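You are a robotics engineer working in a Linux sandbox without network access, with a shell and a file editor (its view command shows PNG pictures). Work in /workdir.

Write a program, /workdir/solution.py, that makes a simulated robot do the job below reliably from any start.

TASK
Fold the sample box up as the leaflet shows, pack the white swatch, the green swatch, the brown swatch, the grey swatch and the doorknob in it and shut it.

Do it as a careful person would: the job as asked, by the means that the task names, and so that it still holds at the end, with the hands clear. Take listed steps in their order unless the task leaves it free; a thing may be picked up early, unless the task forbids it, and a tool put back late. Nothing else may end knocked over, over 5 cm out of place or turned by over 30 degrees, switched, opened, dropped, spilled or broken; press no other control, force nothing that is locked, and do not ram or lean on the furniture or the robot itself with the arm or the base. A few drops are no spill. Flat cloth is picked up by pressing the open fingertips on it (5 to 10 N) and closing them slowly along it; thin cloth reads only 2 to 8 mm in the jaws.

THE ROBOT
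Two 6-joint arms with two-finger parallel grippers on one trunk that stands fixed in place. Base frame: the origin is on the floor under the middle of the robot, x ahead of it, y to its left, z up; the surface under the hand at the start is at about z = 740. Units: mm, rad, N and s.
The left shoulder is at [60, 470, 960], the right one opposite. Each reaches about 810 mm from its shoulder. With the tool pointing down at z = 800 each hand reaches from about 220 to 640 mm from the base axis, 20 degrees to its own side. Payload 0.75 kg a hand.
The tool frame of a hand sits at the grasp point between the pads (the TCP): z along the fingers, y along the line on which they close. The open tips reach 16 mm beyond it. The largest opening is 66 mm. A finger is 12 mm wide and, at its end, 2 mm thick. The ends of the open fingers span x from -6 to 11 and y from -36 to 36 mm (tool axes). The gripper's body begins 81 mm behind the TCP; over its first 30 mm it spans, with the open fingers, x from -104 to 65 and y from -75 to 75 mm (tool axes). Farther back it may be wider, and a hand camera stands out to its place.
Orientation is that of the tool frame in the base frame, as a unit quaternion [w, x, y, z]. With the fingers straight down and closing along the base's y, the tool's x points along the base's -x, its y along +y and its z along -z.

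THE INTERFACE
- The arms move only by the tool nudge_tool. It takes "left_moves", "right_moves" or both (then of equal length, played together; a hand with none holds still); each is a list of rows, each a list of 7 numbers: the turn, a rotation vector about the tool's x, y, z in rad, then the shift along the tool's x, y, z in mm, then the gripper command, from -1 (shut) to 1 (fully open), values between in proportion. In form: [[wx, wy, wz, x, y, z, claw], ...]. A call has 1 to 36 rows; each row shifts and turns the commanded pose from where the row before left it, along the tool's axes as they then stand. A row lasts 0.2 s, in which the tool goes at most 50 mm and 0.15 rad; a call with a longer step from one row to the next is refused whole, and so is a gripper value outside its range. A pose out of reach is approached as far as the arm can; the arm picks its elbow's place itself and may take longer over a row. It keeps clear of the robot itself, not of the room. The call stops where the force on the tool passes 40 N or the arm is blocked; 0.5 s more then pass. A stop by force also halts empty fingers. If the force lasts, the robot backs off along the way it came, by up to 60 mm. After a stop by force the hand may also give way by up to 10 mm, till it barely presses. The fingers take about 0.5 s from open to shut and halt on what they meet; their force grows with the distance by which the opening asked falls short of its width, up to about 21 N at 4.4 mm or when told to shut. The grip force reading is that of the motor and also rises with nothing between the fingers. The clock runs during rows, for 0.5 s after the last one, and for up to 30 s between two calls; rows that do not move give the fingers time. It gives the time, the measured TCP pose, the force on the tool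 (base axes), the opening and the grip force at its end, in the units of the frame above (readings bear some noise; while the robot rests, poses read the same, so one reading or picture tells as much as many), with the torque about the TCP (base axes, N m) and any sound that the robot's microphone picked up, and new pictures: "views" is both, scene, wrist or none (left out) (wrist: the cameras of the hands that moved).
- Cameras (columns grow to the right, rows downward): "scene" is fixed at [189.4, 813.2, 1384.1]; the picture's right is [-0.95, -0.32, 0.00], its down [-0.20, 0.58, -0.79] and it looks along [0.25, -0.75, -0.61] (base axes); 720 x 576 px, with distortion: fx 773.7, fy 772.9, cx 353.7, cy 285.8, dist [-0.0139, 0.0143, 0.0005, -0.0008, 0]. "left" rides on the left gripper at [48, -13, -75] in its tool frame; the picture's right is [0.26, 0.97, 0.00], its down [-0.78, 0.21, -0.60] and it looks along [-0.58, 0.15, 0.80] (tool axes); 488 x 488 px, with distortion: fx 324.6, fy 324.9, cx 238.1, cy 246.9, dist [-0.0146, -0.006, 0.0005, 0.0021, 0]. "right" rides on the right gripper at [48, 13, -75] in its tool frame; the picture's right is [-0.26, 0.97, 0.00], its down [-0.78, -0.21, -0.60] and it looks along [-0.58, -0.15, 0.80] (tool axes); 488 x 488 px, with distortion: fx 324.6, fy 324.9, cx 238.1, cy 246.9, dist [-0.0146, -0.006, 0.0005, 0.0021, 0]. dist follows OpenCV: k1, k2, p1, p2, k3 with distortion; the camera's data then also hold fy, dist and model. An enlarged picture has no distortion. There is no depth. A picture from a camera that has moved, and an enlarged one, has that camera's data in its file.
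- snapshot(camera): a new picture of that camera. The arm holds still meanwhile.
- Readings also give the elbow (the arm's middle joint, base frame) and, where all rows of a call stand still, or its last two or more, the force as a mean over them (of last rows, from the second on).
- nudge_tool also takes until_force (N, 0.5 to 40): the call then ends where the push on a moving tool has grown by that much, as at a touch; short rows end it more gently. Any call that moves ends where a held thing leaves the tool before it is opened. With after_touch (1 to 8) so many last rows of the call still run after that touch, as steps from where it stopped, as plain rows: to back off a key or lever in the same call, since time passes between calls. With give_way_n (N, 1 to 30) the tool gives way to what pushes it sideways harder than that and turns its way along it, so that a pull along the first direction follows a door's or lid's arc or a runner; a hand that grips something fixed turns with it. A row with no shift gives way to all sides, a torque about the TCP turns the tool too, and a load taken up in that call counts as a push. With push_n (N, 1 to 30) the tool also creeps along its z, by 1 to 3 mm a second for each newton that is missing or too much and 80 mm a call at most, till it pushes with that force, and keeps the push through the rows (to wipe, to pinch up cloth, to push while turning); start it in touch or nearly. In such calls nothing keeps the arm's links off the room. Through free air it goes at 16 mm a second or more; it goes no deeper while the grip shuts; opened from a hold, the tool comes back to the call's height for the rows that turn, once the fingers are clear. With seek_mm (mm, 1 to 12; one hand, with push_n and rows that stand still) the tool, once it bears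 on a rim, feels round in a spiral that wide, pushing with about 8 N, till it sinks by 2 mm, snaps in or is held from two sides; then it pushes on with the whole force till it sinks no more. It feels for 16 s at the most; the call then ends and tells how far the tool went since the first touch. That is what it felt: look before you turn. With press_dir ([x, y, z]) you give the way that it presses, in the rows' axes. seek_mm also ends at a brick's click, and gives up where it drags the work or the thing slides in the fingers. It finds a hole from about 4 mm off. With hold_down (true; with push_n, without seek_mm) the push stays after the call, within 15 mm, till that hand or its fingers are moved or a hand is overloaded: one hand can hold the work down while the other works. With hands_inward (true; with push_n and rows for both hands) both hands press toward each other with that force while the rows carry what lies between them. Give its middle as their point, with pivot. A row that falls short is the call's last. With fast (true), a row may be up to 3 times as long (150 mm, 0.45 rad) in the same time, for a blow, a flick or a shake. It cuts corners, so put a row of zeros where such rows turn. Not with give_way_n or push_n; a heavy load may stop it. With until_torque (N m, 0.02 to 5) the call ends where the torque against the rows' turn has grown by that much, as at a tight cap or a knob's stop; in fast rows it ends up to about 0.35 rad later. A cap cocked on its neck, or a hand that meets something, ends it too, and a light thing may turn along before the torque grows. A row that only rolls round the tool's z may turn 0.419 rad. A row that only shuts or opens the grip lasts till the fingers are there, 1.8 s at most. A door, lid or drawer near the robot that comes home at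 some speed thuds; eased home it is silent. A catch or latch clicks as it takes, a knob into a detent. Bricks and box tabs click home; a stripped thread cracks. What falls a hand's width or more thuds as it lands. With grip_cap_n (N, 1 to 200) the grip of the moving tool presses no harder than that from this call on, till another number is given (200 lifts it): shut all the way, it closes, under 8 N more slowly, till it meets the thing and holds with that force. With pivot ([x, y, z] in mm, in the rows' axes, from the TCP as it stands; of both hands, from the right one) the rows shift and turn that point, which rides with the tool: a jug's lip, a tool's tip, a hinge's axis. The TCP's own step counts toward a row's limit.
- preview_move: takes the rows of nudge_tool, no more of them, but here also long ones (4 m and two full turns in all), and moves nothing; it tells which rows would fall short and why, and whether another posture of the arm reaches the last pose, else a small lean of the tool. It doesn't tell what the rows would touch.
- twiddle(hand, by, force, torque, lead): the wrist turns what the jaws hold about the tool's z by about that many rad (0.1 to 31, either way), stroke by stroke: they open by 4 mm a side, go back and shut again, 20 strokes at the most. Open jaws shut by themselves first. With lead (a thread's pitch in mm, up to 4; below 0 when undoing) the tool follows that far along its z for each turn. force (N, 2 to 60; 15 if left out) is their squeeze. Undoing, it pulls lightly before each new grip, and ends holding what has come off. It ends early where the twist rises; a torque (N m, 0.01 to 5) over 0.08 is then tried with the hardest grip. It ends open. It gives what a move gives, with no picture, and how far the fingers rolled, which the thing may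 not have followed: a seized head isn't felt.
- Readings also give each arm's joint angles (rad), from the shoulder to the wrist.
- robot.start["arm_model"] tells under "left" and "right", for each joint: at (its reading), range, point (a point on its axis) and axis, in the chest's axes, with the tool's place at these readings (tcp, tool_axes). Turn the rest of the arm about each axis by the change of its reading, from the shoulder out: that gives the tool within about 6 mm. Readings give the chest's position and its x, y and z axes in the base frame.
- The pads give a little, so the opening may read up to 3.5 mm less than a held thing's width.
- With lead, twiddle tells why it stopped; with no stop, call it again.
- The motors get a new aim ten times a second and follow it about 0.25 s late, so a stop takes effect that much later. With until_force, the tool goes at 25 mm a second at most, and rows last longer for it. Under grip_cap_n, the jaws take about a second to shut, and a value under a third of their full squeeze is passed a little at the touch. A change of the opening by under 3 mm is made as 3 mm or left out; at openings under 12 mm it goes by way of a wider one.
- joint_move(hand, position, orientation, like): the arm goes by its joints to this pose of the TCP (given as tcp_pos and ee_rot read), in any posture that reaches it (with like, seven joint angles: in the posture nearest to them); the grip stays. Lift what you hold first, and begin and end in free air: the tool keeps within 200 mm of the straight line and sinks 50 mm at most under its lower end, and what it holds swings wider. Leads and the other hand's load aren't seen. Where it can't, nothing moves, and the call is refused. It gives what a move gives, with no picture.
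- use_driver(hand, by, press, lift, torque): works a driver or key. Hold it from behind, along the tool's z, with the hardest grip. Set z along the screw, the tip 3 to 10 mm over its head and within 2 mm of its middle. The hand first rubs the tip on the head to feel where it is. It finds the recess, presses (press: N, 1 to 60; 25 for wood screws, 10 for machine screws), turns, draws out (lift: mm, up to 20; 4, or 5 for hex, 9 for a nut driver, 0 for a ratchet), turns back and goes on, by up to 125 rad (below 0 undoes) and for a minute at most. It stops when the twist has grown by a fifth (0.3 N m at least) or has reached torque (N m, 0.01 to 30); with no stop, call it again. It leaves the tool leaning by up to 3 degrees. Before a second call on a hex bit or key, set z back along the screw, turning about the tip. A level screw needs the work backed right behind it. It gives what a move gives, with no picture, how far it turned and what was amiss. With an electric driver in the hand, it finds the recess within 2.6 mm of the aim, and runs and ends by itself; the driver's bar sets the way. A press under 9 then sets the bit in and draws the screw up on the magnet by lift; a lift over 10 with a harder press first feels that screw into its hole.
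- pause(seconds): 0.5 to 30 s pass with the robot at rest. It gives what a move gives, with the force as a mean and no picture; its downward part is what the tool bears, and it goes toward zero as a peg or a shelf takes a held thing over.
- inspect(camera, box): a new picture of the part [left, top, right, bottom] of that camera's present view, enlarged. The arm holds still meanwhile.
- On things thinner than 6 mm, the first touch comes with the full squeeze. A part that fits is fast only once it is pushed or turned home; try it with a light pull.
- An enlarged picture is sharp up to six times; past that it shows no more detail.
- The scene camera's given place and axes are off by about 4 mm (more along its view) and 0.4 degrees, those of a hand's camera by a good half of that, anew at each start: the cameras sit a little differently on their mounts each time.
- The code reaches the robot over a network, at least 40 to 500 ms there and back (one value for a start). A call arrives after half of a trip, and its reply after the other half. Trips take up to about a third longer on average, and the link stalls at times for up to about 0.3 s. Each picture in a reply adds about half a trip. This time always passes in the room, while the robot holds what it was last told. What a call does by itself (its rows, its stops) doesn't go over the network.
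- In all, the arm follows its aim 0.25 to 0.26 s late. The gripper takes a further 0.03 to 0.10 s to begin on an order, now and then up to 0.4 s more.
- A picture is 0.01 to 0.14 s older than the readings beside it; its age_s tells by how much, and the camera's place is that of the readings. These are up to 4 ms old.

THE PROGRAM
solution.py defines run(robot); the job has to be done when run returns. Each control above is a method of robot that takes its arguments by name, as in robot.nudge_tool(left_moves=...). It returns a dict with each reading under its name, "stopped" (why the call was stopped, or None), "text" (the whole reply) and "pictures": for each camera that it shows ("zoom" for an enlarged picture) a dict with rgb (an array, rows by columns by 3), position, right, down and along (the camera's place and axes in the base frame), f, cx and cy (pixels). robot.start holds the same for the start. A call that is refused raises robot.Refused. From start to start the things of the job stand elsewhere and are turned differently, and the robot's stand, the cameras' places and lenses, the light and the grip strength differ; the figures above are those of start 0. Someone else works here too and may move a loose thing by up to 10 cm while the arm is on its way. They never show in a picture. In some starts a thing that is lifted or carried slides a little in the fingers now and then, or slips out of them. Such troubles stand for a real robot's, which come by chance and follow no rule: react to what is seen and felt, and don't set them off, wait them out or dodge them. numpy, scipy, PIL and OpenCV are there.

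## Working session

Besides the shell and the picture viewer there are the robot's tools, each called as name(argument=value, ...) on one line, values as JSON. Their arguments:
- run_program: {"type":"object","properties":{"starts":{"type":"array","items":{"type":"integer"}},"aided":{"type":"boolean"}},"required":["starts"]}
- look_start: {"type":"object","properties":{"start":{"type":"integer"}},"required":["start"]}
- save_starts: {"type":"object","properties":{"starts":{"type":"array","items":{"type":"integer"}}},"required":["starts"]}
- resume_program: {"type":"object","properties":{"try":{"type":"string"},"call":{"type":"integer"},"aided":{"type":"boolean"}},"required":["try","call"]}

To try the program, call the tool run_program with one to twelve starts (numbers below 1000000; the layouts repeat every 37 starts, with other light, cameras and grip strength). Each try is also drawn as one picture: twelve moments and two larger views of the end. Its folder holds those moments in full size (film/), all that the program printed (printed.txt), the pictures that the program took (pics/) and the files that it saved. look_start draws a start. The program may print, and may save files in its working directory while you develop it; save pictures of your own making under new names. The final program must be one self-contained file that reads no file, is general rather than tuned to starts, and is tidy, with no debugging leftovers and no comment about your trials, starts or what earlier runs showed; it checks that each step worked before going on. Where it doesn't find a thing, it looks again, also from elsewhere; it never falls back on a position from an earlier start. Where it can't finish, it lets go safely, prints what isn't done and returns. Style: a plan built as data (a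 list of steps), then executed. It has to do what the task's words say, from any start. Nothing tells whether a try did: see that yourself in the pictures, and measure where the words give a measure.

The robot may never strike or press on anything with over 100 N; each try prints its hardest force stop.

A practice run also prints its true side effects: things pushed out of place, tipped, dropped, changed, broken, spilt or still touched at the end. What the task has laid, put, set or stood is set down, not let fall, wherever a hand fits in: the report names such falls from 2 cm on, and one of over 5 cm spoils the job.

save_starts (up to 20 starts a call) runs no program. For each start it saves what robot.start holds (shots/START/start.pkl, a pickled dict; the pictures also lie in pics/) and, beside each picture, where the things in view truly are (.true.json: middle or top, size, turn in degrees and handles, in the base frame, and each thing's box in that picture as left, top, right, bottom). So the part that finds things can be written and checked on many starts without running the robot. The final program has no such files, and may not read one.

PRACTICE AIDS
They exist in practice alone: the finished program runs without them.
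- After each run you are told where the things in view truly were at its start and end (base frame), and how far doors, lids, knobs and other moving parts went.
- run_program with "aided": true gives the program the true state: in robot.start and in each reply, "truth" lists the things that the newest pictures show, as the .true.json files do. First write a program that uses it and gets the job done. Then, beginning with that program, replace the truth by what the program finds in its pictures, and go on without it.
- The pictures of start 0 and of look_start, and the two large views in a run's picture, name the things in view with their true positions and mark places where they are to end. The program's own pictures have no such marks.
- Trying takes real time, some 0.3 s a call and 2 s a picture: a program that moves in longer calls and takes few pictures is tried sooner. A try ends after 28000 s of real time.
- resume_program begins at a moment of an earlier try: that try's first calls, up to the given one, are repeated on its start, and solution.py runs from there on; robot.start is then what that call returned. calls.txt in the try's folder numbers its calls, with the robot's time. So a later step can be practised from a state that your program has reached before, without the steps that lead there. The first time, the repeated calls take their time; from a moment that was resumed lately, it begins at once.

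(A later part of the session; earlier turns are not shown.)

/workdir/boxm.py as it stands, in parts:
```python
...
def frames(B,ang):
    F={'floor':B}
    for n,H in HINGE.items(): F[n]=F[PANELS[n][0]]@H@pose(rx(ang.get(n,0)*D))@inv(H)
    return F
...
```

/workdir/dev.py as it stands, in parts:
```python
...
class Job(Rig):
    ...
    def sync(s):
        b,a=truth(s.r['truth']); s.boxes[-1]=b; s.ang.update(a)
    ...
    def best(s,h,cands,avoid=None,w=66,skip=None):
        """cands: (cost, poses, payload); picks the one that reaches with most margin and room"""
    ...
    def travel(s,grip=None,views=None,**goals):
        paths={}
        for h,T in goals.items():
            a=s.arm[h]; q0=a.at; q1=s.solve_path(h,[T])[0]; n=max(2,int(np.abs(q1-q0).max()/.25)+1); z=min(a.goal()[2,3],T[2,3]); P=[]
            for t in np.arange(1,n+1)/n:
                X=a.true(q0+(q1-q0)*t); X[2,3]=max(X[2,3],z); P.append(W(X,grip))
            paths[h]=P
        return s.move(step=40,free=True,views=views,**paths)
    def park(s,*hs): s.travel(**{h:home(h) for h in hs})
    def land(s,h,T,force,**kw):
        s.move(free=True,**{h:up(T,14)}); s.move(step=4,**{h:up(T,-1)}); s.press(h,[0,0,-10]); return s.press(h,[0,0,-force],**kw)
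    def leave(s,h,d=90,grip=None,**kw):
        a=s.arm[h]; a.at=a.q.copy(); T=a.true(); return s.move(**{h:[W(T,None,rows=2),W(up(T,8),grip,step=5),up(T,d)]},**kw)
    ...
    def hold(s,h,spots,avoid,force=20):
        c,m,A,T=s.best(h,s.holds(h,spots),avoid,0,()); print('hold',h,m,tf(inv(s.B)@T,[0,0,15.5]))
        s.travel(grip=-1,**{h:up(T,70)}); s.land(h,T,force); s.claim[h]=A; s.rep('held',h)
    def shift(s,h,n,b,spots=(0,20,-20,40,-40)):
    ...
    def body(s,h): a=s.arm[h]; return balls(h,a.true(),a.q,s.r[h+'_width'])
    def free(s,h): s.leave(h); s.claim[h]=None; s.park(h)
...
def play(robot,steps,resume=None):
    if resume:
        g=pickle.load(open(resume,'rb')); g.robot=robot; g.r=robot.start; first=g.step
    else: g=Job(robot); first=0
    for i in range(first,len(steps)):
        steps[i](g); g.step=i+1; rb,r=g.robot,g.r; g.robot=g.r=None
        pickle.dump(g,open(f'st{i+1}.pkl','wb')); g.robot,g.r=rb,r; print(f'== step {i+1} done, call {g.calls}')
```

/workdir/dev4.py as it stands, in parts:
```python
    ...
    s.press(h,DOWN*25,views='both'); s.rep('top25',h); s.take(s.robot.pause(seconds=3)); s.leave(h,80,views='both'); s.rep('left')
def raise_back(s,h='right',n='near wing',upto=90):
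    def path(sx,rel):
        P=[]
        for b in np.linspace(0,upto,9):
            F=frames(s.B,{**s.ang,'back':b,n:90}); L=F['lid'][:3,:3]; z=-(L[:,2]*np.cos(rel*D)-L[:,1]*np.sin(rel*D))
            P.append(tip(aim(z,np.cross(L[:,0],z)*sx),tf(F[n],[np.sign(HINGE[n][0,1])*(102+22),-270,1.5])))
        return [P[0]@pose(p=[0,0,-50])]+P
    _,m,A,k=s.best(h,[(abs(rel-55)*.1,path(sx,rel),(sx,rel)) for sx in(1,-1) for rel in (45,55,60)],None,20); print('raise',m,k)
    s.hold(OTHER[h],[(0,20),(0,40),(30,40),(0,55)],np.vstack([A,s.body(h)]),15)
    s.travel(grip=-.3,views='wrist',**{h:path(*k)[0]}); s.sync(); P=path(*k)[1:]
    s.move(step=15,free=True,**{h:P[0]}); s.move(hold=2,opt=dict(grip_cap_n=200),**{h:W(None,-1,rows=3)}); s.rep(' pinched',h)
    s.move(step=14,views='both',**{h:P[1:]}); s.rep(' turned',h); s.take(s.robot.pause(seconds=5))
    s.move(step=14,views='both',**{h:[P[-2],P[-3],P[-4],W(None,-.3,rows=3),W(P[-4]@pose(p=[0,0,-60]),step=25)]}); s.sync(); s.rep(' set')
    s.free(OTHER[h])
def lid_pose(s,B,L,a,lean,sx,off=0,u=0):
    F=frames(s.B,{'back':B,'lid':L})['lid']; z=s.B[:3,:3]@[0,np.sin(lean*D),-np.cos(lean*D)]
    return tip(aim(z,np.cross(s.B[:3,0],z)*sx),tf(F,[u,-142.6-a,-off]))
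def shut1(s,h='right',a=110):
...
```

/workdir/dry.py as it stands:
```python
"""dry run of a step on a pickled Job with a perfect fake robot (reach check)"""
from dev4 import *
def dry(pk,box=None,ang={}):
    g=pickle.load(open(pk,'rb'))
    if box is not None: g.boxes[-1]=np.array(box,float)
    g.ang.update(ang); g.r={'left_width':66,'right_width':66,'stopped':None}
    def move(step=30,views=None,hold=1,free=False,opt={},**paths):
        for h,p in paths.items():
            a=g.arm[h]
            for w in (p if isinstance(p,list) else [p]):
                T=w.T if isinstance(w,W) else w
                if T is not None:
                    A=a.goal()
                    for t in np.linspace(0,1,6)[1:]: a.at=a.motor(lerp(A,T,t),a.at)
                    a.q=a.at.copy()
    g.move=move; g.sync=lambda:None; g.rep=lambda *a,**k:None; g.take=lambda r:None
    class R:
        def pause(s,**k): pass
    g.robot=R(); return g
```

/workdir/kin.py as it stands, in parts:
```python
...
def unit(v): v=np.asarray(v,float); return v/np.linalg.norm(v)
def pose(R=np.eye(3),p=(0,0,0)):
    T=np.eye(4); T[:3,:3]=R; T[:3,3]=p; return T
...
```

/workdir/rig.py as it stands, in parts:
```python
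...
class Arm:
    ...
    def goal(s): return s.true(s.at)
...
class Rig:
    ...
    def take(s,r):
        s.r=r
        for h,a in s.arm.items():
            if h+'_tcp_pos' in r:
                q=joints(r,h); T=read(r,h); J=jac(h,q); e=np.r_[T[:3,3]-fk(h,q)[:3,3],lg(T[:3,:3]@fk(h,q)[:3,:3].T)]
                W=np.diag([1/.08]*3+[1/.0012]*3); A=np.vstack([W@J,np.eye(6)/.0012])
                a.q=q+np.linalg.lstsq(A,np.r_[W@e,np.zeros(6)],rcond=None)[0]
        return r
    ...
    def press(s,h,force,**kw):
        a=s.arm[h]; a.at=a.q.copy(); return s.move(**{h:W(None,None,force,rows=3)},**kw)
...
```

View /tmp/a.png

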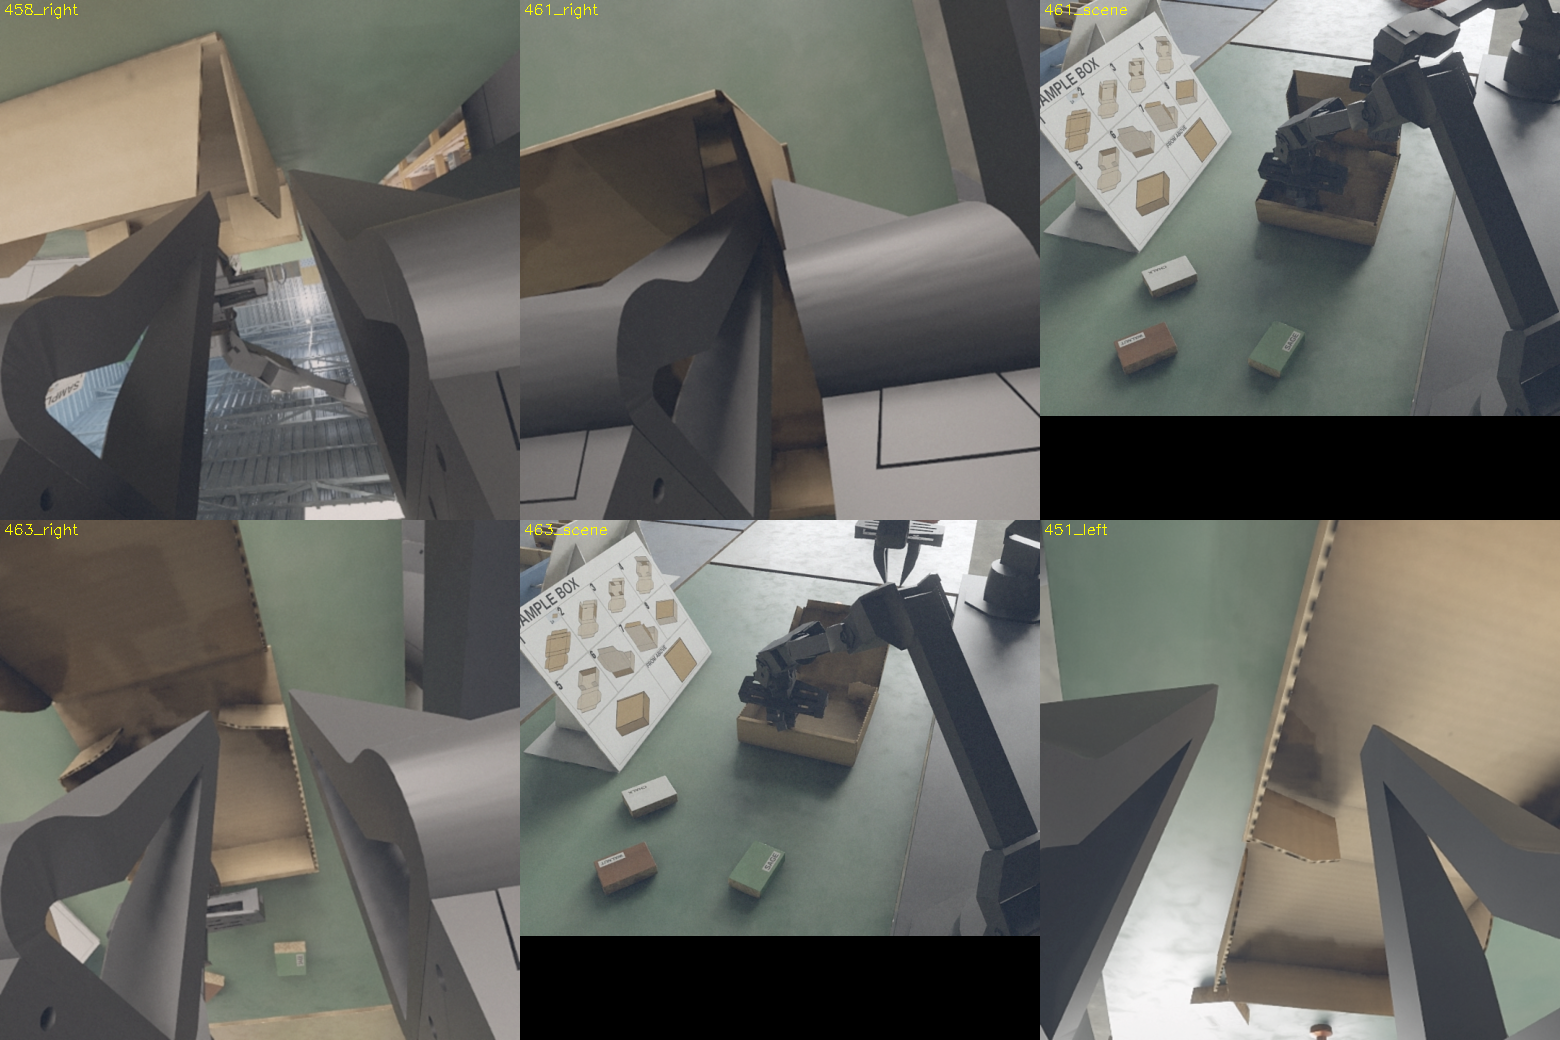

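```bash
cd /workdir
cat > dev5.py <<'E'
from dev4 import *
def ear3(s,h,n,holdspots,upto=155,wait=5,depth=18):
    side=PANELS[n][0]
    def path(k,ths):
        sx,lean=k; H=frames(s.B,{side:89})[side]@HINGE[n]; o=np.sign(H[2,0]); P=[]
        for th in ths:
            E=H@pose(rx(th*D)); p=tf(E,[o*(155.5-depth),42,0]); z=DOWN+unit((p-SHOULDER[h])*[1,1,0])*np.tan(lean*D); z=z-E[:3,2]*(z@E[:3,2])
            P.append(tip(aim(z,E[:3,1]*sx),p))
        return P
    ths=np.linspace(s.ang[n],upto,10)
    _,m,A,k=s.best(h,[(l*.1,[path((sx,l),ths)[0]@pose(p=[0,0,-60])]+path((sx,l),ths),(sx,l)) for sx in(1,-1) for l in(0,12,24)],s.claim[OTHER[h]],30); print('ear',n,m,k)
    if s.claim[OTHER[h]] is None: s.hold(OTHER[h],holdspots,np.vstack([A,s.body(h)]),16)
    s.travel(grip=.3,views='wrist',**{h:up(path(k,ths)[0],60)}); s.sync(); P=path(k,ths)
    s.move(step=15,free=True,**{h:P[0]}); s.move(hold=2,opt=dict(grip_cap_n=200),**{h:W(None,-1,rows=3)}); s.rep(' pinched',h)
    s.move(step=10,**{h:P[1:]}); s.rep(' turned',h); s.take(s.robot.pause(seconds=wait))
    back=path(k,np.linspace(upto,92,5))
    s.move(step=12,views='wrist',**{h:back[1:]+[W(None,-.3,rows=3),W(up(back[-1],55),step=25)]}); s.sync(); s.rep(' set')
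def raise2(s,h='right',n='near wing',upto=90):
    def path(sx,rel):
        P=[]
        for b in np.linspace(0,upto,9):
            F=frames(s.B,{**s.ang,'back':b,n:90}); L=F['lid'][:3,:3]; z=-(L[:,2]*np.cos(rel*D)-L[:,1]*np.sin(rel*D))
            P.append(tip(aim(z,np.cross(L[:,0],z)*sx),tf(F[n],[np.sign(HINGE[n][0,1])*(102+22),-235,1.5])))
        return [P[0]@pose(p=[0,0,-50])]+P
    _,m,A,k=s.best(h,[(abs(rel-45)*.1,path(sx,rel),(sx,rel)) for sx in(1,-1) for rel in (35,40,45,50,55)],None,20); print('raise',m,k)
    if s.claim[OTHER[h]] is None: s.hold(OTHER[h],[(0,20),(0,40),(30,40),(0,55)],np.vstack([A,s.body(h)]),15)
    s.travel(grip=-.3,views='wrist',**{h:path(*k)[0]}); s.sync(); P=path(*k)[1:]
    s.move(step=15,free=True,**{h:P[0]}); s.move(hold=2,opt=dict(grip_cap_n=200),**{h:W(None,-1,rows=3)}); s.rep(' pinched',h)
    for Q in (P[1:2],P[2:3],P[3:5],P[5:7],P[7:]): s.move(step=14,views='scene',**{h:Q}); s.rep(' turned',h)
    s.take(s.robot.pause(seconds=5))
    s.move(step=14,views='both',**{h:[P[-2],P[-3],P[-4],W(None,-.3,rows=3),W(P[-4]@pose(p=[0,0,-60]),step=25)]}); s.sync(); s.rep(' set')
    s.free(OTHER[h]); s.rep('free')
E
cat > solution.py <<'E'
import sys; sys.path.insert(0,'/workdir')
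from dev5 import *
SP=[(0,20),(0,40),(30,40),(-30,40),(0,55)]
def run(robot):
    play(robot,[0]*21+[
      lambda g:(g.park('right'),g.shift('left','near side',np.array([400,-15,0])),ear3(g,'right','far back ear',SP),ear3(g,'right','near back ear',SP)),raise2,shut1
      ],'/workdir/runs/047_start0/st21.pkl')
E
cat > t2.py <<'E'
from dry import *
from dev5 import *
SP=[(0,20),(0,40),(30,40),(-30,40),(0,55)]
g=dry('runs/047_start0/st21.pkl',(400,-15,0)); g.park('left','right')
ear3(g,'right','far back ear',SP),ear3(g,'right','near back ear',SP); raise2(g); g.ang['back']=45; shut1(g)
E
python3 t2.py
```

```text
ear far back ear (4, 63, 96, 99) (1, 0)
ear near back ear (31, 63, 51, 99) (-1, 0)
raise (5, 39, 60, 99) (-1, 50)
shut (10, 35, 60, 99) -1
holder (30, 64, 48, 99)
```

resume_program(try="047_start0", call=377, aided=true)

```text
start 0: the program crashed; ended at 960 s after 13 calls; force stops 0; side effects: none; picture: runs/049_start0/film.png
truly, at the start (base frame, mm): sample box middle [403.0, 48.0, 741.0], turned 162.0 degrees; white swatch middle [587.0, 275.0, 749.0], turned 50.0 degrees; sample box inside top [402.0, 47.0, 743.0], turned 162.0 degrees; green swatch middle [374.0, 354.0, 749.0], turned -99.0 degrees; brown swatch middle [550.0, 411.0, 749.0], turned 48.0 degrees; grey swatch middle [320.0, -428.0, 749.0], turned -66.0 degrees; doorknob middle [465.0, -490.0, 751.0], turned -36.0 degrees; sample box back wall middle [367.0, -63.0, 741.0], turned to -0.0 degrees (shut 90.0, open 0.0); sample box right front ear middle [313.0, 200.0, 741.0], turned to -0.0 degrees (shut 90.0, open 0.0); sample box lid middle [333.0, -170.0, 741.0], turned to 0.0 degrees (shut 90.0, open 0.0); sample box right side middle [277.0, 89.0,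 741.0], turned to 0.0 degrees (shut 90.0, open 0.0); sample box right back ear middle [241.0, -23.0, 741.0], turned to 0.0 degrees (shut 90.0, open 0.0); sample box right lid wing middle [216.0, -136.0, 741.0], turned to 0.0 degrees (shut 90.0, open 0.0); sample box front wall middle [439.0, 160.0, 741.0], turned to -0.0 degrees (shut 90.0, open 0.0); sample box wall top middle [447.0, 187.0, 741.0], turned to -0.0 degrees (shut 90.0, open 0.0); sample box inner wall middle [456.0, 214.0, 741.0], turned to -0.0 degrees (shut 90.0, open 0.0)
truly, at the end (base frame, mm): sample box middle [411.0, -8.0, 742.0], turned 177.0 degrees; white swatch middle [587.0, 275.0, 749.0], turned 50.0 degrees; sample box inside top [410.0, -10.0, 743.0], turned 177.0 degrees; green swatch middle [374.0, 354.0, 749.0], turned -99.0 degrees; brown swatch middle [550.0, 411.0, 749.0], turned 48.0 degrees; grey swatch middle [320.0, -428.0, 749.0], turned -66.0 degrees; doorknob middle [465.0, -490.0, 751.0], turned -36.0 degrees; sample box right back ear middle [326.0, -99.0, 767.0], turned to 74.9 degrees (shut 90.0, open 0.0); sample box right side middle [304.0, -2.0, 767.0], turned to 89.2 degrees (shut 90.0, open 0.0); sample box back wall middle [404.0, -125.0, 742.0], turned to -0.0 degrees (shut 90.0, open 0.0); sample box left back ear middle [483.0, -100.0, 766.0], turned to 90.5 degrees (shut 90.0, open 0.0); sample box right lid wing middle [296.0, -234.0, 761.0], turned to 91.4 degrees (shut 90.0, open 0.0); sample box lid middle [397.0, -237.0, 741.0], turned to 0.0 degrees (shut 90.0, open 0.0); sample box wall top middle [416.0, 80.0, 793.0], turned to 89.6 degrees (shut 90.0, open 0.0); sample box front wall middle [416.0, 84.0, 767.0], turned to 89.4 degrees (shut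 90.0, open 0.0); sample box left side middle [516.0, -14.0, 767.0], turned to 91.5 degrees (shut 90.0, open 0.0)
truly, parts that move: sample box back wall turns from 90 (shut) to 0 (open) degrees: -0 at the start, -0.2 to 3.9 on the way, -0 at the end; sample box right front ear turns from 90 (shut) to 0 (open) degrees: -0 at the start, -0 to -0 on the way, -0 at the end; sample box lid turns from 90 (shut) to 0 (open) degrees: 0 at the start, 0 to 0.1 on the way, 0 at the end; sample box right side turns from 90 (shut) to 0 (open) degrees: 0 at the start, 0 to 89.2 on the way, 89.2 at the end; sample box right back ear turns from 90 (shut) to 0 (open) degrees: 0 at the start, 0 to 74.9 on the way, 74.9 at the end; sample box right lid wing turns from 90 (shut) to 0 (open) degrees: 0 at the start, 0 to 91.4 on the way, 91.4 at the end; sample box front wall turns from 90 (shut) to 0 (open) degrees: -0 at the start, -0 to 89.4 on the way, 89.4 at the end; sample box wall top turns from 90 (shut) to 0 (open) degrees: -0 at the start, -0 to 89.6 on the way, 89.6 at the end
2, 742] y0 t0 nS=89 nBE=75 T=90 F=89 fBE=74 fS=89 nW=91 LF=97
shifted box[400, -12, 742] y0 t0 nS=89 nBE=75 T=90 F=89 fBE=74 fS=89 nW=91 LF=97
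ear far back ear (5, 63, 94, 99) (1, 12)
 pinched [  66. -101.   33.] w2 f[-5 -4  2] box[401, -14, 741] y0 t0 fBE=73 nS=89 fS=89 nBE=75 fW=88 T=90 F=89
 turned [ 90. -51.  35.] w2 f[-13 -13   4] box[401, -16, 750] y0 t4 fBE=154 fS=89 nS=89 B=4 nBE=75 T=90 F=89 fW=88
 set box[411, -8, 742] y-3 t0 fBE=90 nS=89 nBE=75 fS=92 T=90 fW=88 F=89
ear near back ear (32, 62, 71, 99) (-1, 12)
Traceback (most recent call last):
  File "solution.py", line 5, in run
    play(robot,[0]*21+[
    ~~~~^^^^^^^^^^^^^^^
  File "/workdir/dev.py", line 152, in play
    steps[i](g); g.step=i+1; rb,r=g.robot,g.r; g.robot=g.r=None
    ~~~~~~~~^^^
  File "solution.py", line 6, in <lambda>
    lambda g:(g.park('right'),g.shift('left','near side',np.array([400,-15,0])),ear3(g,'right','far back ear',SP),ear3(g,'right','near back ear',SP)),raise2,shut1
                                                                                                                  ~~~~^^^^^^^^^^^^^^^^^^^^^^^^^^^^^^
  File "/workdir/dev5.py", line 13, in ear3
    s.travel(grip=.3,views='wrist',**{h:up(path(k,ths)[0],60)}); s.sync(); P=path(k,ths)
    ~~~~~~~~^^^^^^^^^^^^^^^^^^^^^^^^^^^^^^^^^^^^^^^^^^^^^^^^^^^
  File "/workdir/dev.py", line 47, in travel
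    return s.move(step=40,free=True,views=views,**paths)
           ~~~~~~^^^^^^^^^^^^^^^^^^^^^^^^^^^^^^^^^^^^^^^
  File "/workdir/rig.py", line 107, in move
    if np.linalg.norm((s.arm[h].goal()-s.arm[h].true())[:3,3])>20: raise RuntimeError('short: %s %s'%(h,(s.arm[h].goal()-s.arm[h].true())[:3,3]))
                                                                   ^^^^^^^^^^^^^^^^^^^^^^^^^^^^^^^^^^^^^^^^^^^^^^^^^^^^^^^^^^^^^^^^^^^^^^^^^^^^^^
RuntimeError: short: right [-22.1   4.5  -0.5]
```

```bash
cd /workdir && cat > solution.py <<'E'
import sys; sys.path.insert(0,'/workdir')
from dev5 import *
SP=[(0,20),(0,40),(30,40),(-30,40),(0,55)]
def run(robot):
    play(robot,[0]*21+[
      lambda g:(g.park('right'),g.shift('left','near side',np.array([400,-15,0])),g.claim.update(left=None),ear3(g,'right','far back ear',SP),ear3(g,'right','near back ear',SP)),raise2,shut1
      ],'/workdir/runs/047_start0/st21.pkl')
E
```

```text
(no output)
```

resume_program(try="047_start0", call=377, aided=true)

```text
start 0: the program crashed; ended at 1012 s after 31 calls; force stops 0; side effects: sample box is still touched; sample box right dust is still touched; picture: runs/050_start0/film.png
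truly, at the start (base frame, mm): sample box middle [403.0, 48.0, 741.0], turned 162.0 degrees; white swatch middle [587.0, 275.0, 749.0], turned 50.0 degrees; sample box inside top [402.0, 47.0, 743.0], turned 162.0 degrees; green swatch middle [374.0, 354.0, 749.0], turned -99.0 degrees; brown swatch middle [550.0, 411.0, 749.0], turned 48.0 degrees; grey swatch middle [320.0, -428.0, 749.0], turned -66.0 degrees; doorknob middle [465.0, -490.0, 751.0], turned -36.0 degrees; sample box back wall middle [367.0, -63.0, 741.0], turned to -0.0 degrees (shut 90.0, open 0.0); sample box right front ear middle [313.0, 200.0, 741.0], turned to -0.0 degrees (shut 90.0, open 0.0); sample box lid middle [333.0, -170.0, 741.0], turned to 0.0 degrees (shut 90.0, open 0.0); sample box right side middle [277.0, 89.0, 741.0], turned to 0.0 degrees (shut 90.0, open 0.0); sample box right back ear middle [241.0, -23.0, 741.0], turned to 0.0 degrees (shut 90.0, open 0.0); sample box right lid wing middle [216.0, -136.0, 741.0], turned to 0.0 degrees (shut 90.0, open 0.0); sample box front wall middle [439.0, 160.0, 741.0], turned to -0.0 degrees (shut 90.0, open 0.0); sample box wall top middle [447.0, 187.0, 741.0], turned to -0.0 degrees (shut 90.0, open 0.0); sample box inner wall middle [456.0, 214.0, 741.0], turned to -0.0 degrees (shut 90.0, open 0.0)
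truly, at the end (base frame, mm): sample box middle [401.0, -11.0, 742.0], turned -180.0 degrees; white swatch middle [587.0, 275.0, 749.0], turned 50.0 degrees; sample box inside top [401.0, -13.0, 743.0], turned -180.0 degrees; green swatch middle [374.0, 354.0, 749.0], turned -99.0 degrees; brown swatch middle [550.0, 411.0, 749.0], turned 48.0 degrees; grey swatch middle [320.0, -428.0, 749.0], turned -66.0 degrees; doorknob middle [465.0, -490.0, 751.0], turned -36.0 degrees; sample box right lid wing middle [300.0, -127.0, 881.0], turned to 90.6 degrees (shut 90.0, open 0.0); sample box front wall middle [401.0, 80.0, 767.0], turned to 89.4 degrees (shut 90.0, open 0.0); sample box wall top middle [401.0, 77.0, 793.0], turned to 89.6 degrees (shut 90.0, open 0.0); sample box right side middle [294.0, -12.0, 767.0], turned to 89.4 degrees (shut 90.0, open 0.0); sample box lid middle [402.0, -145.0, 873.0], turned to 8.3 degrees (shut 90.0, open 0.0); sample box lid flap middle [402.0, -145.0, 960.0], turned to 96.7 degrees (shut 90.0, open 0.0); sample box right back ear middle [324.0, -101.0, 768.0], turned to 88.0 degrees (shut 90.0, open 0.0); sample box left side middle [508.0, -11.0, 768.0], turned to 90.1 degrees (shut 90.0, open 0.0); sample box back wall middle [402.0, -113.0, 766.0], turned to 67.0 degrees (shut 90.0, open 0.0)
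truly, parts that move: sample box back wall turns from 90 (shut) to 0 (open) degrees: -0 at the start, -0 to 67 on the way, 67 at the end; sample box right front ear turns from 90 (shut) to 0 (open) degrees: -0 at the start, -0 to -0 on the way, -0 at the end; sample box lid turns from 90 (shut) to 0 (open) degrees: 0 at the start, 0 to 11.3 on the way, 8.3 at the end; sample box right side turns from 90 (shut) to 0 (open) degrees: 0 at the start, 0 to 90.1 on the way, 89.4 at the end; sample box right back ear turns from 90 (shut) to 0 (open) degrees: 0 at the start, 0 to 141.1 on the way, 88 at the end; sample box right lid wing turns from 90 (shut) to 0 (open) degrees: 0 at the start, 0 to 91.4 on the way, 90.6 at the end; sample box front wall turns from 90 (shut) to 0 (open) degrees: -0 at the start, -0 to 89.4 on the way, 89.4 at the end; sample box wall top turns from 90 (shut) to 0 (open) degrees: -0 at the start, -0 to 89.6 on the way, 89.6 at the end
2, 741] y0 t0 nBE=74 F=89 T=90 nS=89 nW=91 fS=90 fBE=90
 turned [-80. -54.  35.] w4 f[ 0 -2  0] box[399, -12, 741] y0 t0 nBE=141 F=89 nS=89 T=90 fS=90 fBE=90 nW=91
 set box[399, -12, 741] y0 t0 F=89 T=90 nBE=84 nS=90 fS=90 fBE=90 nW=91
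== step 22 done, call 400
raise (4, 39, 60, 99) (-1, 50)
 pinched [-101. -235.   24.] w2 f[-3 -5  7] box[399, -12, 741] y0 t0 nW=90 I=90 F=89 T=90 nS=90 LF=97 nBE=84 fS=90
 turned [-102. -229.   50.] w2 f[ 0  0 -9] box[399, -12, 741] y0 t0 nW=90 I=90 F=89 T=90 nS=90 L=2 LF=97 nBE=84 fS=90
 turned [-102. -218.   74.] w2 f[ 2 -1 -9] box[399, -12, 742] y0 t0 nW=90 I=90 F=89 T=90 nS=90 L=6 LF=97 nBE=84 fS=90
 turned [-101. -182.  116.] w2 f[-5 -8 -1] box[399, -12, 741] y0 t0 nW=90 I=90 F=89 T=90 nS=89 L=10 LF=97 nBE=85 fS=90
 turned [-101. -131.  142.] w2 f[ -6 -12   3] box[399, -12, 741] y0 t0 nW=91 I=90 F=89 T=90 nS=89 L=11 LF=97 nBE=87 fS=90
   TEXT ['the left forearm leant on something, up to 19 N']
Traceback (most recent call last):
  File "solution.py", line 5, in run
    play(robot,[0]*21+[
    ~~~~^^^^^^^^^^^^^^^
  File "/workdir/dev.py", line 152, in play
    steps[i](g); g.step=i+1; rb,r=g.robot,g.r; g.robot=g.r=None
    ~~~~~~~~^^^
  File "/workdir/dev5.py", line 29, in raise2
    for Q in (P[1:2],P[2:3],P[3:5],P[5:7],P[7:]): s.move(step=14,views='scene',**{h:Q}); s.rep(' turned',h)
                                                  ~~~~~~^^^^^^^^^^^^^^^^^^^^^^^^^^^^^^^
  File "/workdir/rig.py", line 107, in move
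    if np.linalg.norm((s.arm[h].goal()-s.arm[h].true())[:3,3])>20: raise RuntimeError('short: %s %s'%(h,(s.arm[h].goal()-s.arm[h].true())[:3,3]))
                                                                   ^^^^^^^^^^^^^^^^^^^^^^^^^^^^^^^^^^^^^^^^^^^^^^^^^^^^^^^^^^^^^^^^^^^^^^^^^^^^^^
RuntimeError: short: right [-5.1 47.8 -5. ]
```

```bash
cd /workdir && cat >> dev5.py <<'E'
def raise3(s,h='right',n='near wing',upto=62):
    def path(sx,rel):
        P=[]
        for b in np.linspace(0,upto,7):
            F=frames(s.B,{**s.ang,'back':b,n:90}); L=F['lid'][:3,:3]; r=(rel+b*.2)*D; z=-(L[:,2]*np.cos(r)-L[:,1]*np.sin(r))
            P.append(tip(aim(z,np.cross(L[:,0],z)*sx),tf(F[n],[np.sign(HINGE[n][0,1])*(102+24),-235,1.5])))
        return [P[0]@pose(p=[0,0,-50])]+P
    _,m,A,k=s.best(h,[(abs(rel-45)*.1,path(sx,rel),(sx,rel)) for sx in(1,-1) for rel in (35,40,45,50,55)],None,20); print('raise',m,k)
    s.travel(grip=-.3,views='wrist',**{h:path(*k)[0]}); s.sync(); P=path(*k)[1:]
    s.move(step=15,free=True,**{h:P[0]}); s.move(hold=2,opt=dict(grip_cap_n=200),**{h:W(None,-1,rows=3)}); s.rep(' pinched',h)
    s.move(step=14,views='both',**{h:P[1:]}); s.rep(' turned',h)
    s.take(s.robot.pause(seconds=5))
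    s.move(step=14,views='both',**{h:[P[-2],P[-3],P[-4],W(None,-.3,rows=3),W(P[-4]@pose(p=[0,0,-70]),step=25)]}); s.sync(); s.rep(' set')
def shut2(s,h='right',a=100):
    keys=[(s.ang['back'],0,85,25),(s.ang['back'],0,85,3),(50,0,80,3),(70,0,75,3),(90,0,70,3),(90,15,65,3),(90,30,60,3),(90,42,50,3),(90,55,45,3),(90,68,40,3),(90,76,35,3),(90,83,30,3),(90,90,30,3)]
    path=lambda sx:[lid_pose(s,B,L,a+(30 if B<60 else 0),lean,sx,off) for B,L,lean,off in keys]
    _,m,A,sx=s.best(h,[(0,path(sx),sx) for sx in(1,-1)],None,0); print('shut',m,sx); P=path(sx); g=OTHER[h]
    s.travel(grip=-1,**{h:pose(P[0][:3,:3],P[0][:3,3]-s.B[:3,1]*80+[0,0,120])}); s.move(**{h:[pose(P[0][:3,:3],P[0][:3,3]-s.B[:3,1]*80),P[0]]},free=True)
    for T,k in list(zip(P,keys))[1:]:
        if k[1]==15: s.take(s.robot.pause(seconds=5)); s.leave(g,75); s.travel(**{g:[s.B@tip(aim([0,-.7,-.7],[0,-sx,sx]),[0,190,110]) for sx in(1,-1)][0]}); s.rep('holder gone')
        s.move(step=12,views='both',**{h:T}); s.rep(str(k),h)
    s.press(h,DOWN*12); s.rep('pressed',h); s.take(s.robot.pause(seconds=5)); s.leave(h,80,views='both'); s.rep('left'); s.take(s.robot.pause(seconds=5)); s.rep('later')
E
cat > solution.py <<'E'
import sys; sys.path.insert(0,'/workdir')
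from dev5 import *
def run(robot):
    play(robot,[0]*22+[raise3,shut2],'/workdir/runs/050_start0/st22.pkl')
E
cat > t2.py <<'E'
from dry import *
from dev5 import *
g=dry('runs/050_start0/st22.pkl'); raise3(g); g.ang['back']=30; shut2(g)
E
python3 t2.py; grep -n "" runs/050_start0/calls.txt | sed -n 395,403p; grep -n "hold\|ear" runs/050_start0/printed.txt | head
```

```text
raise (25, 32, 60, 99) (1, 45)
shut (9, 16, 60, 99) -1
395:395 973.5 s nudge_tool
396:396 975.3 s nudge_tool
397:397 977.3 s nudge_tool
398:398 981.8 s nudge_tool
399:399 987.5 s pause
400:400 992.5 s nudge_tool
401:401 999.9 s nudge_tool
402:402 1001.7 s nudge_tool
403:403 1003.4 s nudge_tool
5:ear far back ear (5, 63, 60, 99) (1, 12)
6:hold left (21, 31, 33, 8) [-30.  40.   5.]
11:ear near back ear (11, 47, -2, 99) (-1, 24)
22:   TEXT ['the left forearm leant on something, up to 19 N']
31:      lambda g:(g.park('right'),g.shift('left','near side',np.array([400,-15,0])),g.claim.update(left=None),ear3(g,'right','far back ear',SP),ear3(g,'right','near back ear',SP)),raise2,shut1
```

resume_program(try="050_start0", call=400, aided=true)

```text
start 0: the program crashed; ended at 1031 s after 11 calls; force stops 1, the hardest at 60 N; side effects: sample box is still touched; sample box lid is still touched; picture: runs/051_start0/film.png
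truly, at the start (base frame, mm): sample box middle [403.0, 48.0, 741.0], turned 162.0 degrees; white swatch middle [587.0, 275.0, 749.0], turned 50.0 degrees; sample box inside top [402.0, 47.0, 743.0], turned 162.0 degrees; green swatch middle [374.0, 354.0, 749.0], turned -99.0 degrees; brown swatch middle [550.0, 411.0, 749.0], turned 48.0 degrees; grey swatch middle [320.0, -428.0, 749.0], turned -66.0 degrees; doorknob middle [465.0, -490.0, 751.0], turned -36.0 degrees; sample box back wall middle [367.0, -63.0, 741.0], turned to -0.0 degrees (shut 90.0, open 0.0); sample box right front ear middle [313.0, 200.0, 741.0], turned to -0.0 degrees (shut 90.0, open 0.0); sample box lid middle [333.0, -170.0, 741.0], turned to 0.0 degrees (shut 90.0, open 0.0); sample box right side middle [277.0, 89.0, 741.0], turned to 0.0 degrees (shut 90.0, open 0.0); sample box right back ear middle [241.0, -23.0, 741.0], turned to 0.0 degrees (shut 90.0, open 0.0); sample box right lid wing middle [216.0, -136.0, 741.0], turned to 0.0 degrees (shut 90.0, open 0.0); sample box front wall middle [439.0, 160.0, 741.0], turned to -0.0 degrees (shut 90.0, open 0.0); sample box wall top middle [447.0, 187.0, 741.0], turned to -0.0 degrees (shut 90.0, open 0.0); sample box inner wall middle [456.0, 214.0, 741.0], turned to -0.0 degrees (shut 90.0, open 0.0)
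truly, at the end (base frame, mm): sample box middle [399.0, -11.0, 741.0], turned -180.0 degrees; white swatch middle [587.0, 275.0, 749.0], turned 50.0 degrees; sample box inside top [399.0, -13.0, 743.0], turned -180.0 degrees; green swatch middle [374.0, 354.0, 749.0], turned -99.0 degrees; brown swatch middle [550.0, 411.0, 749.0], turned 48.0 degrees; grey swatch middle [320.0, -428.0, 749.0], turned -66.0 degrees; sample box lid flap middle [401.0, -310.0, 825.0], turned to 95.4 degrees (shut 90.0, open 0.0); sample box front wall middle [399.0, 81.0, 767.0], turned to 89.4 degrees (shut 90.0, open 0.0); sample box wall top middle [399.0, 77.0, 793.0], turned to 89.6 degrees (shut 90.0, open 0.0); sample box right side middle [293.0, -12.0, 767.0], turned to 89.3 degrees (shut 90.0, open 0.0); sample box lid middle [400.0, -235.0, 781.0], turned to -2.0 degrees (shut 90.0, open 0.0); sample box left lid wing middle [503.0, -232.0, 801.0], turned to 88.0 degrees (shut 90.0, open 0.0); sample box right lid wing middle [298.0, -233.0, 801.0], turned to 89.3 degrees (shut 90.0, open 0.0); sample box left side middle [506.0, -11.0, 767.0], turned to 90.1 degrees (shut 90.0, open 0.0); sample box back wall middle [400.0, -127.0, 749.0], turned to 18.0 degrees (shut 90.0, open 0.0); sample box left back ear middle [478.0, -99.0, 767.0], turned to 90.1 degrees (shut 90.0, open 0.0)
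truly, parts that move: sample box back wall turns from 90 (shut) to 0 (open) degrees: -0 at the start, -0 to 54.2 on the way, 18 at the end; sample box right front ear turns from 90 (shut) to 0 (open) degrees: -0 at the start, -0 to -0 on the way, -0 at the end; sample box lid turns from 90 (shut) to 0 (open) degrees: 0 at the start, -2 to 8.5 on the way, -2 at the end; sample box right side turns from 90 (shut) to 0 (open) degrees: 0 at the start, 0 to 90.1 on the way, 89.3 at the end; sample box right back ear turns from 90 (shut) to 0 (open) degrees: 0 at the start, 0 to 141.1 on the way, 83.5 at the end; sample box right lid wing turns from 90 (shut) to 0 (open) degrees: 0 at the start, 0 to 91.4 on the way, 89.3 at the end; sample box front wall turns from 90 (shut) to 0 (open) degrees: -0 at the start, -0 to 89.4 on the way, 89.4 at the end; sample box wall top turns from 90 (shut) to 0 (open) degrees: -0 at the start, -0 to 89.6 on the way, 89.6 at the end
raise (25, 32, 60, 99) (1, 45)
 pinched [-102. -235.   26.] w2 f[ 2 -2  6] box[399, -12, 741] y0 t0 nW=89 F=89 T=90 nS=90 LF=97 nBE=84 fS=90 fBE=90 fW=88
 turned [-102. -145.  137.] w2 f[ -6 -11   1] box[399, -13, 741] y0 t0 nW=90 F=89 T=90 nS=89 L=8 LF=96 fS=90 B=53 fBE=90 fW=88
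 set box[399, -13, 741] y0 t0 F=89 T=90 nS=89 nW=89 fS=90 LF=95 B=17 L=-2 fBE=90
== step 23 done, call 406
shut (4, -25, 60, 99) -1
   TEXT ['stops so far: 1, the hardest at 60 N']
STOP stopped in row 6 (right hand): the force on the tool passed 
   TEXT ['stops so far: 1, the hardest at 60 N']
   TEXT ['stops so far: 1, the hardest at 60 N']
Traceback (most recent call last):
  File "solution.py", line 4, in run
    play(robot,[0]*22+[raise3,shut2],'/workdir/runs/050_start0/st22.pkl')
    ~~~~^^^^^^^^^^^^^^^^^^^^^^^^^^^^^^^^^^^^^^^^^^^^^^^^^^^^^^^^^^^^^^^^^
  File "/workdir/dev.py", line 152, in play
    steps[i](g); g.step=i+1; rb,r=g.robot,g.r; g.robot=g.r=None
    ~~~~~~~~^^^
  File "/workdir/dev5.py", line 53, in shut2
    s.move(step=12,views='both',**{h:T}); s.rep(str(k),h)
    ~~~~~~^^^^^^^^^^^^^^^^^^^^^^^^^^^^^^
  File "/workdir/rig.py", line 107, in move
    if np.linalg.norm((s.arm[h].goal()-s.arm[h].true())[:3,3])>20: raise RuntimeError('short: %s %s'%(h,(s.arm[h].goal()-s.arm[h].true())[:3,3]))
                                                                   ^^^^^^^^^^^^^^^^^^^^^^^^^^^^^^^^^^^^^^^^^^^^^^^^^^^^^^^^^^^^^^^^^^^^^^^^^^^^^^
RuntimeError: short: right [-12.1  26.4  -9.9]
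```

```bash
cd /workdir && cat >> dev5.py <<'E'
def hold_front(s,g='left'):
    Ts=[s.B@tip(aim([0,-.7,-.7],[0,-sx,sx]),[0,88,57.5]) for sx in(1,-1)]
    _,m,A,T=s.best(g,[(0,[up(T,40),T],T) for T in Ts],None,0); print('holder',m); s.claim[g]=A
    s.travel(grip=-1,**{g:up(T,50)}); s.land(g,T,18); s.rep('held',g)
def raise4(s,h='right',n='near wing',upto=92):
    s.free('left'); s.sync(); hold_front(s)
    def path(sx,rel):
        P=[]
        for b in np.linspace(0,upto,9):
            F=frames(s.B,{**s.ang,'back':b,n:90}); L=F['lid'][:3,:3]; r=(rel+b*.12)*D; z=-(L[:,2]*np.cos(r)-L[:,1]*np.sin(r))
            P.append(tip(aim(z,np.cross(L[:,0],z)*sx),tf(F[n],[np.sign(HINGE[n][0,1])*(102+24),-235,1.5])))
        return [P[0]@pose(p=[0,0,-50])]+P
    _,m,A,k=s.best(h,[(abs(rel-45)*.1,path(sx,rel),(sx,rel)) for sx in(1,-1) for rel in (35,40,45)],s.claim['left'],20); print('raise',m,k)
    s.travel(grip=-.3,views='wrist',**{h:path(*k)[0]}); s.sync(); P=path(*k)[1:]
    s.move(step=15,free=True,**{h:P[0]}); s.move(hold=2,opt=dict(grip_cap_n=200),**{h:W(None,-1,rows=3)}); s.rep(' pinched',h)
    s.move(step=14,views='both',**{h:P[1:]}); s.rep(' turned',h)
    s.take(s.robot.pause(seconds=5))
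    s.move(step=14,views='both',**{h:[P[-2],P[-3],P[-4],P[-5],W(None,-.3,rows=3),W(P[-5]@pose(p=[0,0,-70]),step=25)]}); s.sync(); s.rep(' set')
def shut3(s,h='right',a=100):
    keys=[(s.ang['back'],0,75,25),(s.ang['back'],0,75,3),(55,0,75,3),(72,0,75,3),(90,0,70,3),(90,15,65,3),(90,30,60,3),(90,42,50,3),(90,55,45,3),(90,68,40,3),(90,76,35,3),(90,83,30,3),(90,90,30,3)]
    path=lambda sx:[lid_pose(s,B,L,a+(40 if B<60 else 0),lean,sx,off) for B,L,lean,off in keys]
    _,m,A,sx=s.best(h,[(0,path(sx),sx) for sx in(1,-1)],None,0); print('shut',m,sx); P=path(sx); g=OTHER[h]; assert m[1]>10
    s.travel(grip=-1,**{h:pose(P[0][:3,:3],P[0][:3,3]-s.B[:3,1]*80+[0,0,120])}); s.move(**{h:[pose(P[0][:3,:3],P[0][:3,3]-s.B[:3,1]*80),P[0]]},free=True)
    for T,k in list(zip(P,keys))[1:]:
        if k[1]==55: s.leave(g,15); s.move(**{g:s.arm[g].goal()@pose(p=[0,0,-60])}); s.rep('holder gone')
        s.move(step=12,views='both',**{h:T}); s.rep(str(k),h)
    s.press(h,DOWN*12); s.rep('pressed',h); s.take(s.robot.pause(seconds=5)); s.leave(h,80,views='both'); s.rep('left'); s.take(s.robot.pause(seconds=5)); s.rep('later')
E
cat > solution.py <<'E'
import sys; sys.path.insert(0,'/workdir')
from dev5 import *
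def run(robot):
    play(robot,[0]*22+[raise4,shut3],'/workdir/runs/050_start0/st22.pkl')
E
cat > t2.py <<'E'
from dry import *
from dev5 import *
g=dry('runs/050_start0/st22.pkl'); raise4(g); g.ang['back']=38; shut3(g)
E
python3 t2.py
```

```text
holder (29, 64, 60, 99)
raise (8, 32, 89, 99) (1, 45)
shut (28, 21, 60, 99) 1
```

resume_program(try="050_start0", call=400, aided=true)

```text
start 0: the program crashed; ended at 1075 s after 31 calls; force stops 0; side effects: sample box lid is still touched; picture: runs/052_start0/film.png
truly, at the start (base frame, mm): sample box middle [403.0, 48.0, 741.0], turned 162.0 degrees; white swatch middle [587.0, 275.0, 749.0], turned 50.0 degrees; sample box inside top [402.0, 47.0, 743.0], turned 162.0 degrees; green swatch middle [374.0, 354.0, 749.0], turned -99.0 degrees; brown swatch middle [550.0, 411.0, 749.0], turned 48.0 degrees; grey swatch middle [320.0, -428.0, 749.0], turned -66.0 degrees; doorknob middle [465.0, -490.0, 751.0], turned -36.0 degrees; sample box back wall middle [367.0, -63.0, 741.0], turned to -0.0 degrees (shut 90.0, open 0.0); sample box right front ear middle [313.0, 200.0, 741.0], turned to -0.0 degrees (shut 90.0, open 0.0); sample box lid middle [333.0, -170.0, 741.0], turned to 0.0 degrees (shut 90.0, open 0.0); sample box right side middle [277.0, 89.0, 741.0], turned to 0.0 degrees (shut 90.0, open 0.0); sample box right back ear middle [241.0, -23.0, 741.0], turned to 0.0 degrees (shut 90.0, open 0.0); sample box right lid wing middle [216.0, -136.0, 741.0], turned to 0.0 degrees (shut 90.0, open 0.0); sample box front wall middle [439.0, 160.0, 741.0], turned to -0.0 degrees (shut 90.0, open 0.0); sample box wall top middle [447.0, 187.0, 741.0], turned to -0.0 degrees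 (shut 90.0, open 0.0); sample box inner wall middle [456.0, 214.0, 741.0], turned to -0.0 degrees (shut 90.0, open 0.0)
truly, at the end (base frame, mm): sample box middle [404.0, 5.0, 741.0], turned 179.0 degrees; white swatch middle [587.0, 275.0, 749.0], turned 50.0 degrees; sample box inside top [404.0, 4.0, 743.0], turned 179.0 degrees; green swatch middle [374.0, 354.0, 749.0], turned -99.0 degrees; brown swatch middle [550.0, 411.0, 749.0], turned 48.0 degrees; grey swatch middle [320.0, -428.0, 749.0], turned -66.0 degrees; doorknob middle [465.0, -490.0, 751.0], turned -36.0 degrees; sample box lid middle [404.0, -2.0, 814.0], turned to 75.0 degrees (shut 90.0, open 0.0); sample box lid flap middle [405.0, 86.0, 815.0], turned to 92.8 degrees (shut 90.0, open 0.0); sample box wall top middle [405.0, 94.0, 793.0], turned to 89.7 degrees (shut 90.0, open 0.0); sample box front wall middle [405.0, 97.0, 767.0], turned to 89.4 degrees (shut 90.0, open 0.0); sample box inner wall middle [405.0, 90.0, 767.0], turned to 89.5 degrees (shut 90.0, open 0.0); sample box left lid wing middle [506.0, 5.0, 796.0], turned to 88.0 degrees (shut 90.0, open 0.0); sample box right lid wing middle [301.0, 8.0, 796.0], turned to 89.1 degrees (shut 90.0, open 0.0); sample box left side middle [510.0, 4.0, 767.0], turned to 90.0 degrees (shut 90.0, open 0.0); sample box right side middle [297.0, 7.0, 767.0], turned to 89.2 degrees (shut 90.0, open 0.0)
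truly, parts that move: sample box back wall turns from 90 (shut) to 0 (open) degrees: -0 at the start, -0 to 90.5 on the way, 90.5 at the end; sample box right front ear turns from 90 (shut) to 0 (open) degrees: -0 at the start, -0 to -0 on the way, -0 at the end; sample box lid turns from 90 (shut) to 0 (open) degrees: 0 at the start, -0.8 to 75 on the way, 75 at the end; sample box right side turns from 90 (shut) to 0 (open) degrees: 0 at the start, 0 to 90.1 on the way, 89.2 at the end; sample box right back ear turns from 90 (shut) to 0 (open) degrees: 0 at the start, 0 to 90.1 on the way, 90 at the end; sample box right lid wing turns from 90 (shut) to 0 (open) degrees: 0 at the start, 0 to 91.4 on the way, 89.1 at the end; sample box front wall turns from 90 (shut) to 0 (open) degrees: -0 at the start, -0 to 89.5 on the way, 89.4 at the end; sample box wall top turns from 90 (shut) to 0 (open) degrees: -0 at the start, -0 to 89.7 on the way, 89.7 at the end
 y0 t0 T=90 LF=93 F=90 I=90 L=-1 nW=89 fW=88 nS=89 B=33 nBE=84
(55, 0, 75, 3) [   1. -206.  156.] w0 f[ 0 -1 -6] box[398, -12, 742] y0 t0 T=90 LF=93 F=90 I=90 L=1 fW=88 nW=89 nS=89 B=53 nBE=87
(72, 0, 75, 3) [   0. -144.  144.] w0 f[-6 -4  3] box[398, -12, 741] y0 t0 T=90 L=4 F=90 I=90 LF=93 nW=89 fW=88 B=68 nS=89 nBE=88
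(90, 0, 70, 3) [  2. -98. 154.] w0 f[ 4  1 -5] box[398, -12, 742] y0 t0 T=90 L=6 F=90 I=90 LF=93 fW=88 nW=89 B=84 nS=89 nBE=89
(90, 15, 65, 3) [  1. -73. 150.] w0 f[ 0 -2 -6] box[398, -12, 742] y0 t0 T=90 L=11 F=90 I=90 LF=93 fW=88 nW=89 B=90 nS=89 nBE=90
(90, 30, 60, 3) [  3. -49. 141.] w0 f[-7 -6  3] box[398, -12, 742] y0 t0 T=90 L=25 F=90 I=90 LF=93 fW=88 nW=89 B=90 nBE=90 nS=89
(90, 42, 50, 3) [  4. -31. 130.] w0 f[-6 -7  3] box[398, -12, 742] y0 t0 T=90 L=38 F=90 I=90 LF=93 fW=88 nW=89 B=90 nBE=90 nS=89
holder gone box[398, -6, 742] y0 t0 L=36 T=90 LF=93 fW=88 F=89 I=90 nW=89 B=90 nBE=90 nS=89
(90, 55, 45, 3) [  3. -14. 117.] w0 f[-6 -8  4] box[398, -4, 741] y0 t0 L=49 LF=93 T=90 F=89 fW=88 I=90 nW=89 B=90 nBE=90 fS=90
(90, 68, 40, 3) [ 3. -1. 97.] w0 f[-6 -7  3] box[398, -4, 741] y0 t0 L=64 LF=93 T=90 F=89 fW=88 I=90 nW=89 fS=90 nBE=90
(90, 76, 35, 3) [ 2.  3. 84.] w0 f[-6 -7  3] box[398, -4, 741] y0 t0 L=74 LF=93 T=90 F=89 I=90 nW=89 fS=90 nS=89
(90, 83, 30, 3) [ 5.  9. 81.] w0 f[ -8 -10  10] box[400, 0, 741] y-1 t0 L=75 LF=93 T=90 F=89 fW=88 I=90 nW=89 fS=90 nS=89
Traceback (most recent call last):
  File "solution.py", line 4, in run
    play(robot,[0]*22+[raise4,shut3],'/workdir/runs/050_start0/st22.pkl')
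    ~~~~^^^^^^^^^^^^^^^^^^^^^^^^^^^^^^^^^^^^^^^^^^^^^^^^^^^^^^^^^^^^^^^^^
  File "/workdir/dev.py", line 152, in play
    steps[i](g); g.step=i+1; rb,r=g.robot,g.r; g.robot=g.r=None
    ~~~~~~~~^^^
  File "/workdir/dev5.py", line 80, in shut3
    s.move(step=12,views='both',**{h:T}); s.rep(str(k),h)
    ~~~~~~^^^^^^^^^^^^^^^^^^^^^^^^^^^^^^
  File "/workdir/rig.py", line 107, in move
    if np.linalg.norm((s.arm[h].goal()-s.arm[h].true())[:3,3])>20: raise RuntimeError('short: %s %s'%(h,(s.arm[h].goal()-s.arm[h].true())[:3,3]))
                                                                   ^^^^^^^^^^^^^^^^^^^^^^^^^^^^^^^^^^^^^^^^^^^^^^^^^^^^^^^^^^^^^^^^^^^^^^^^^^^^^^
RuntimeError: short: right [ -8.   -5.4 -23.8]
```

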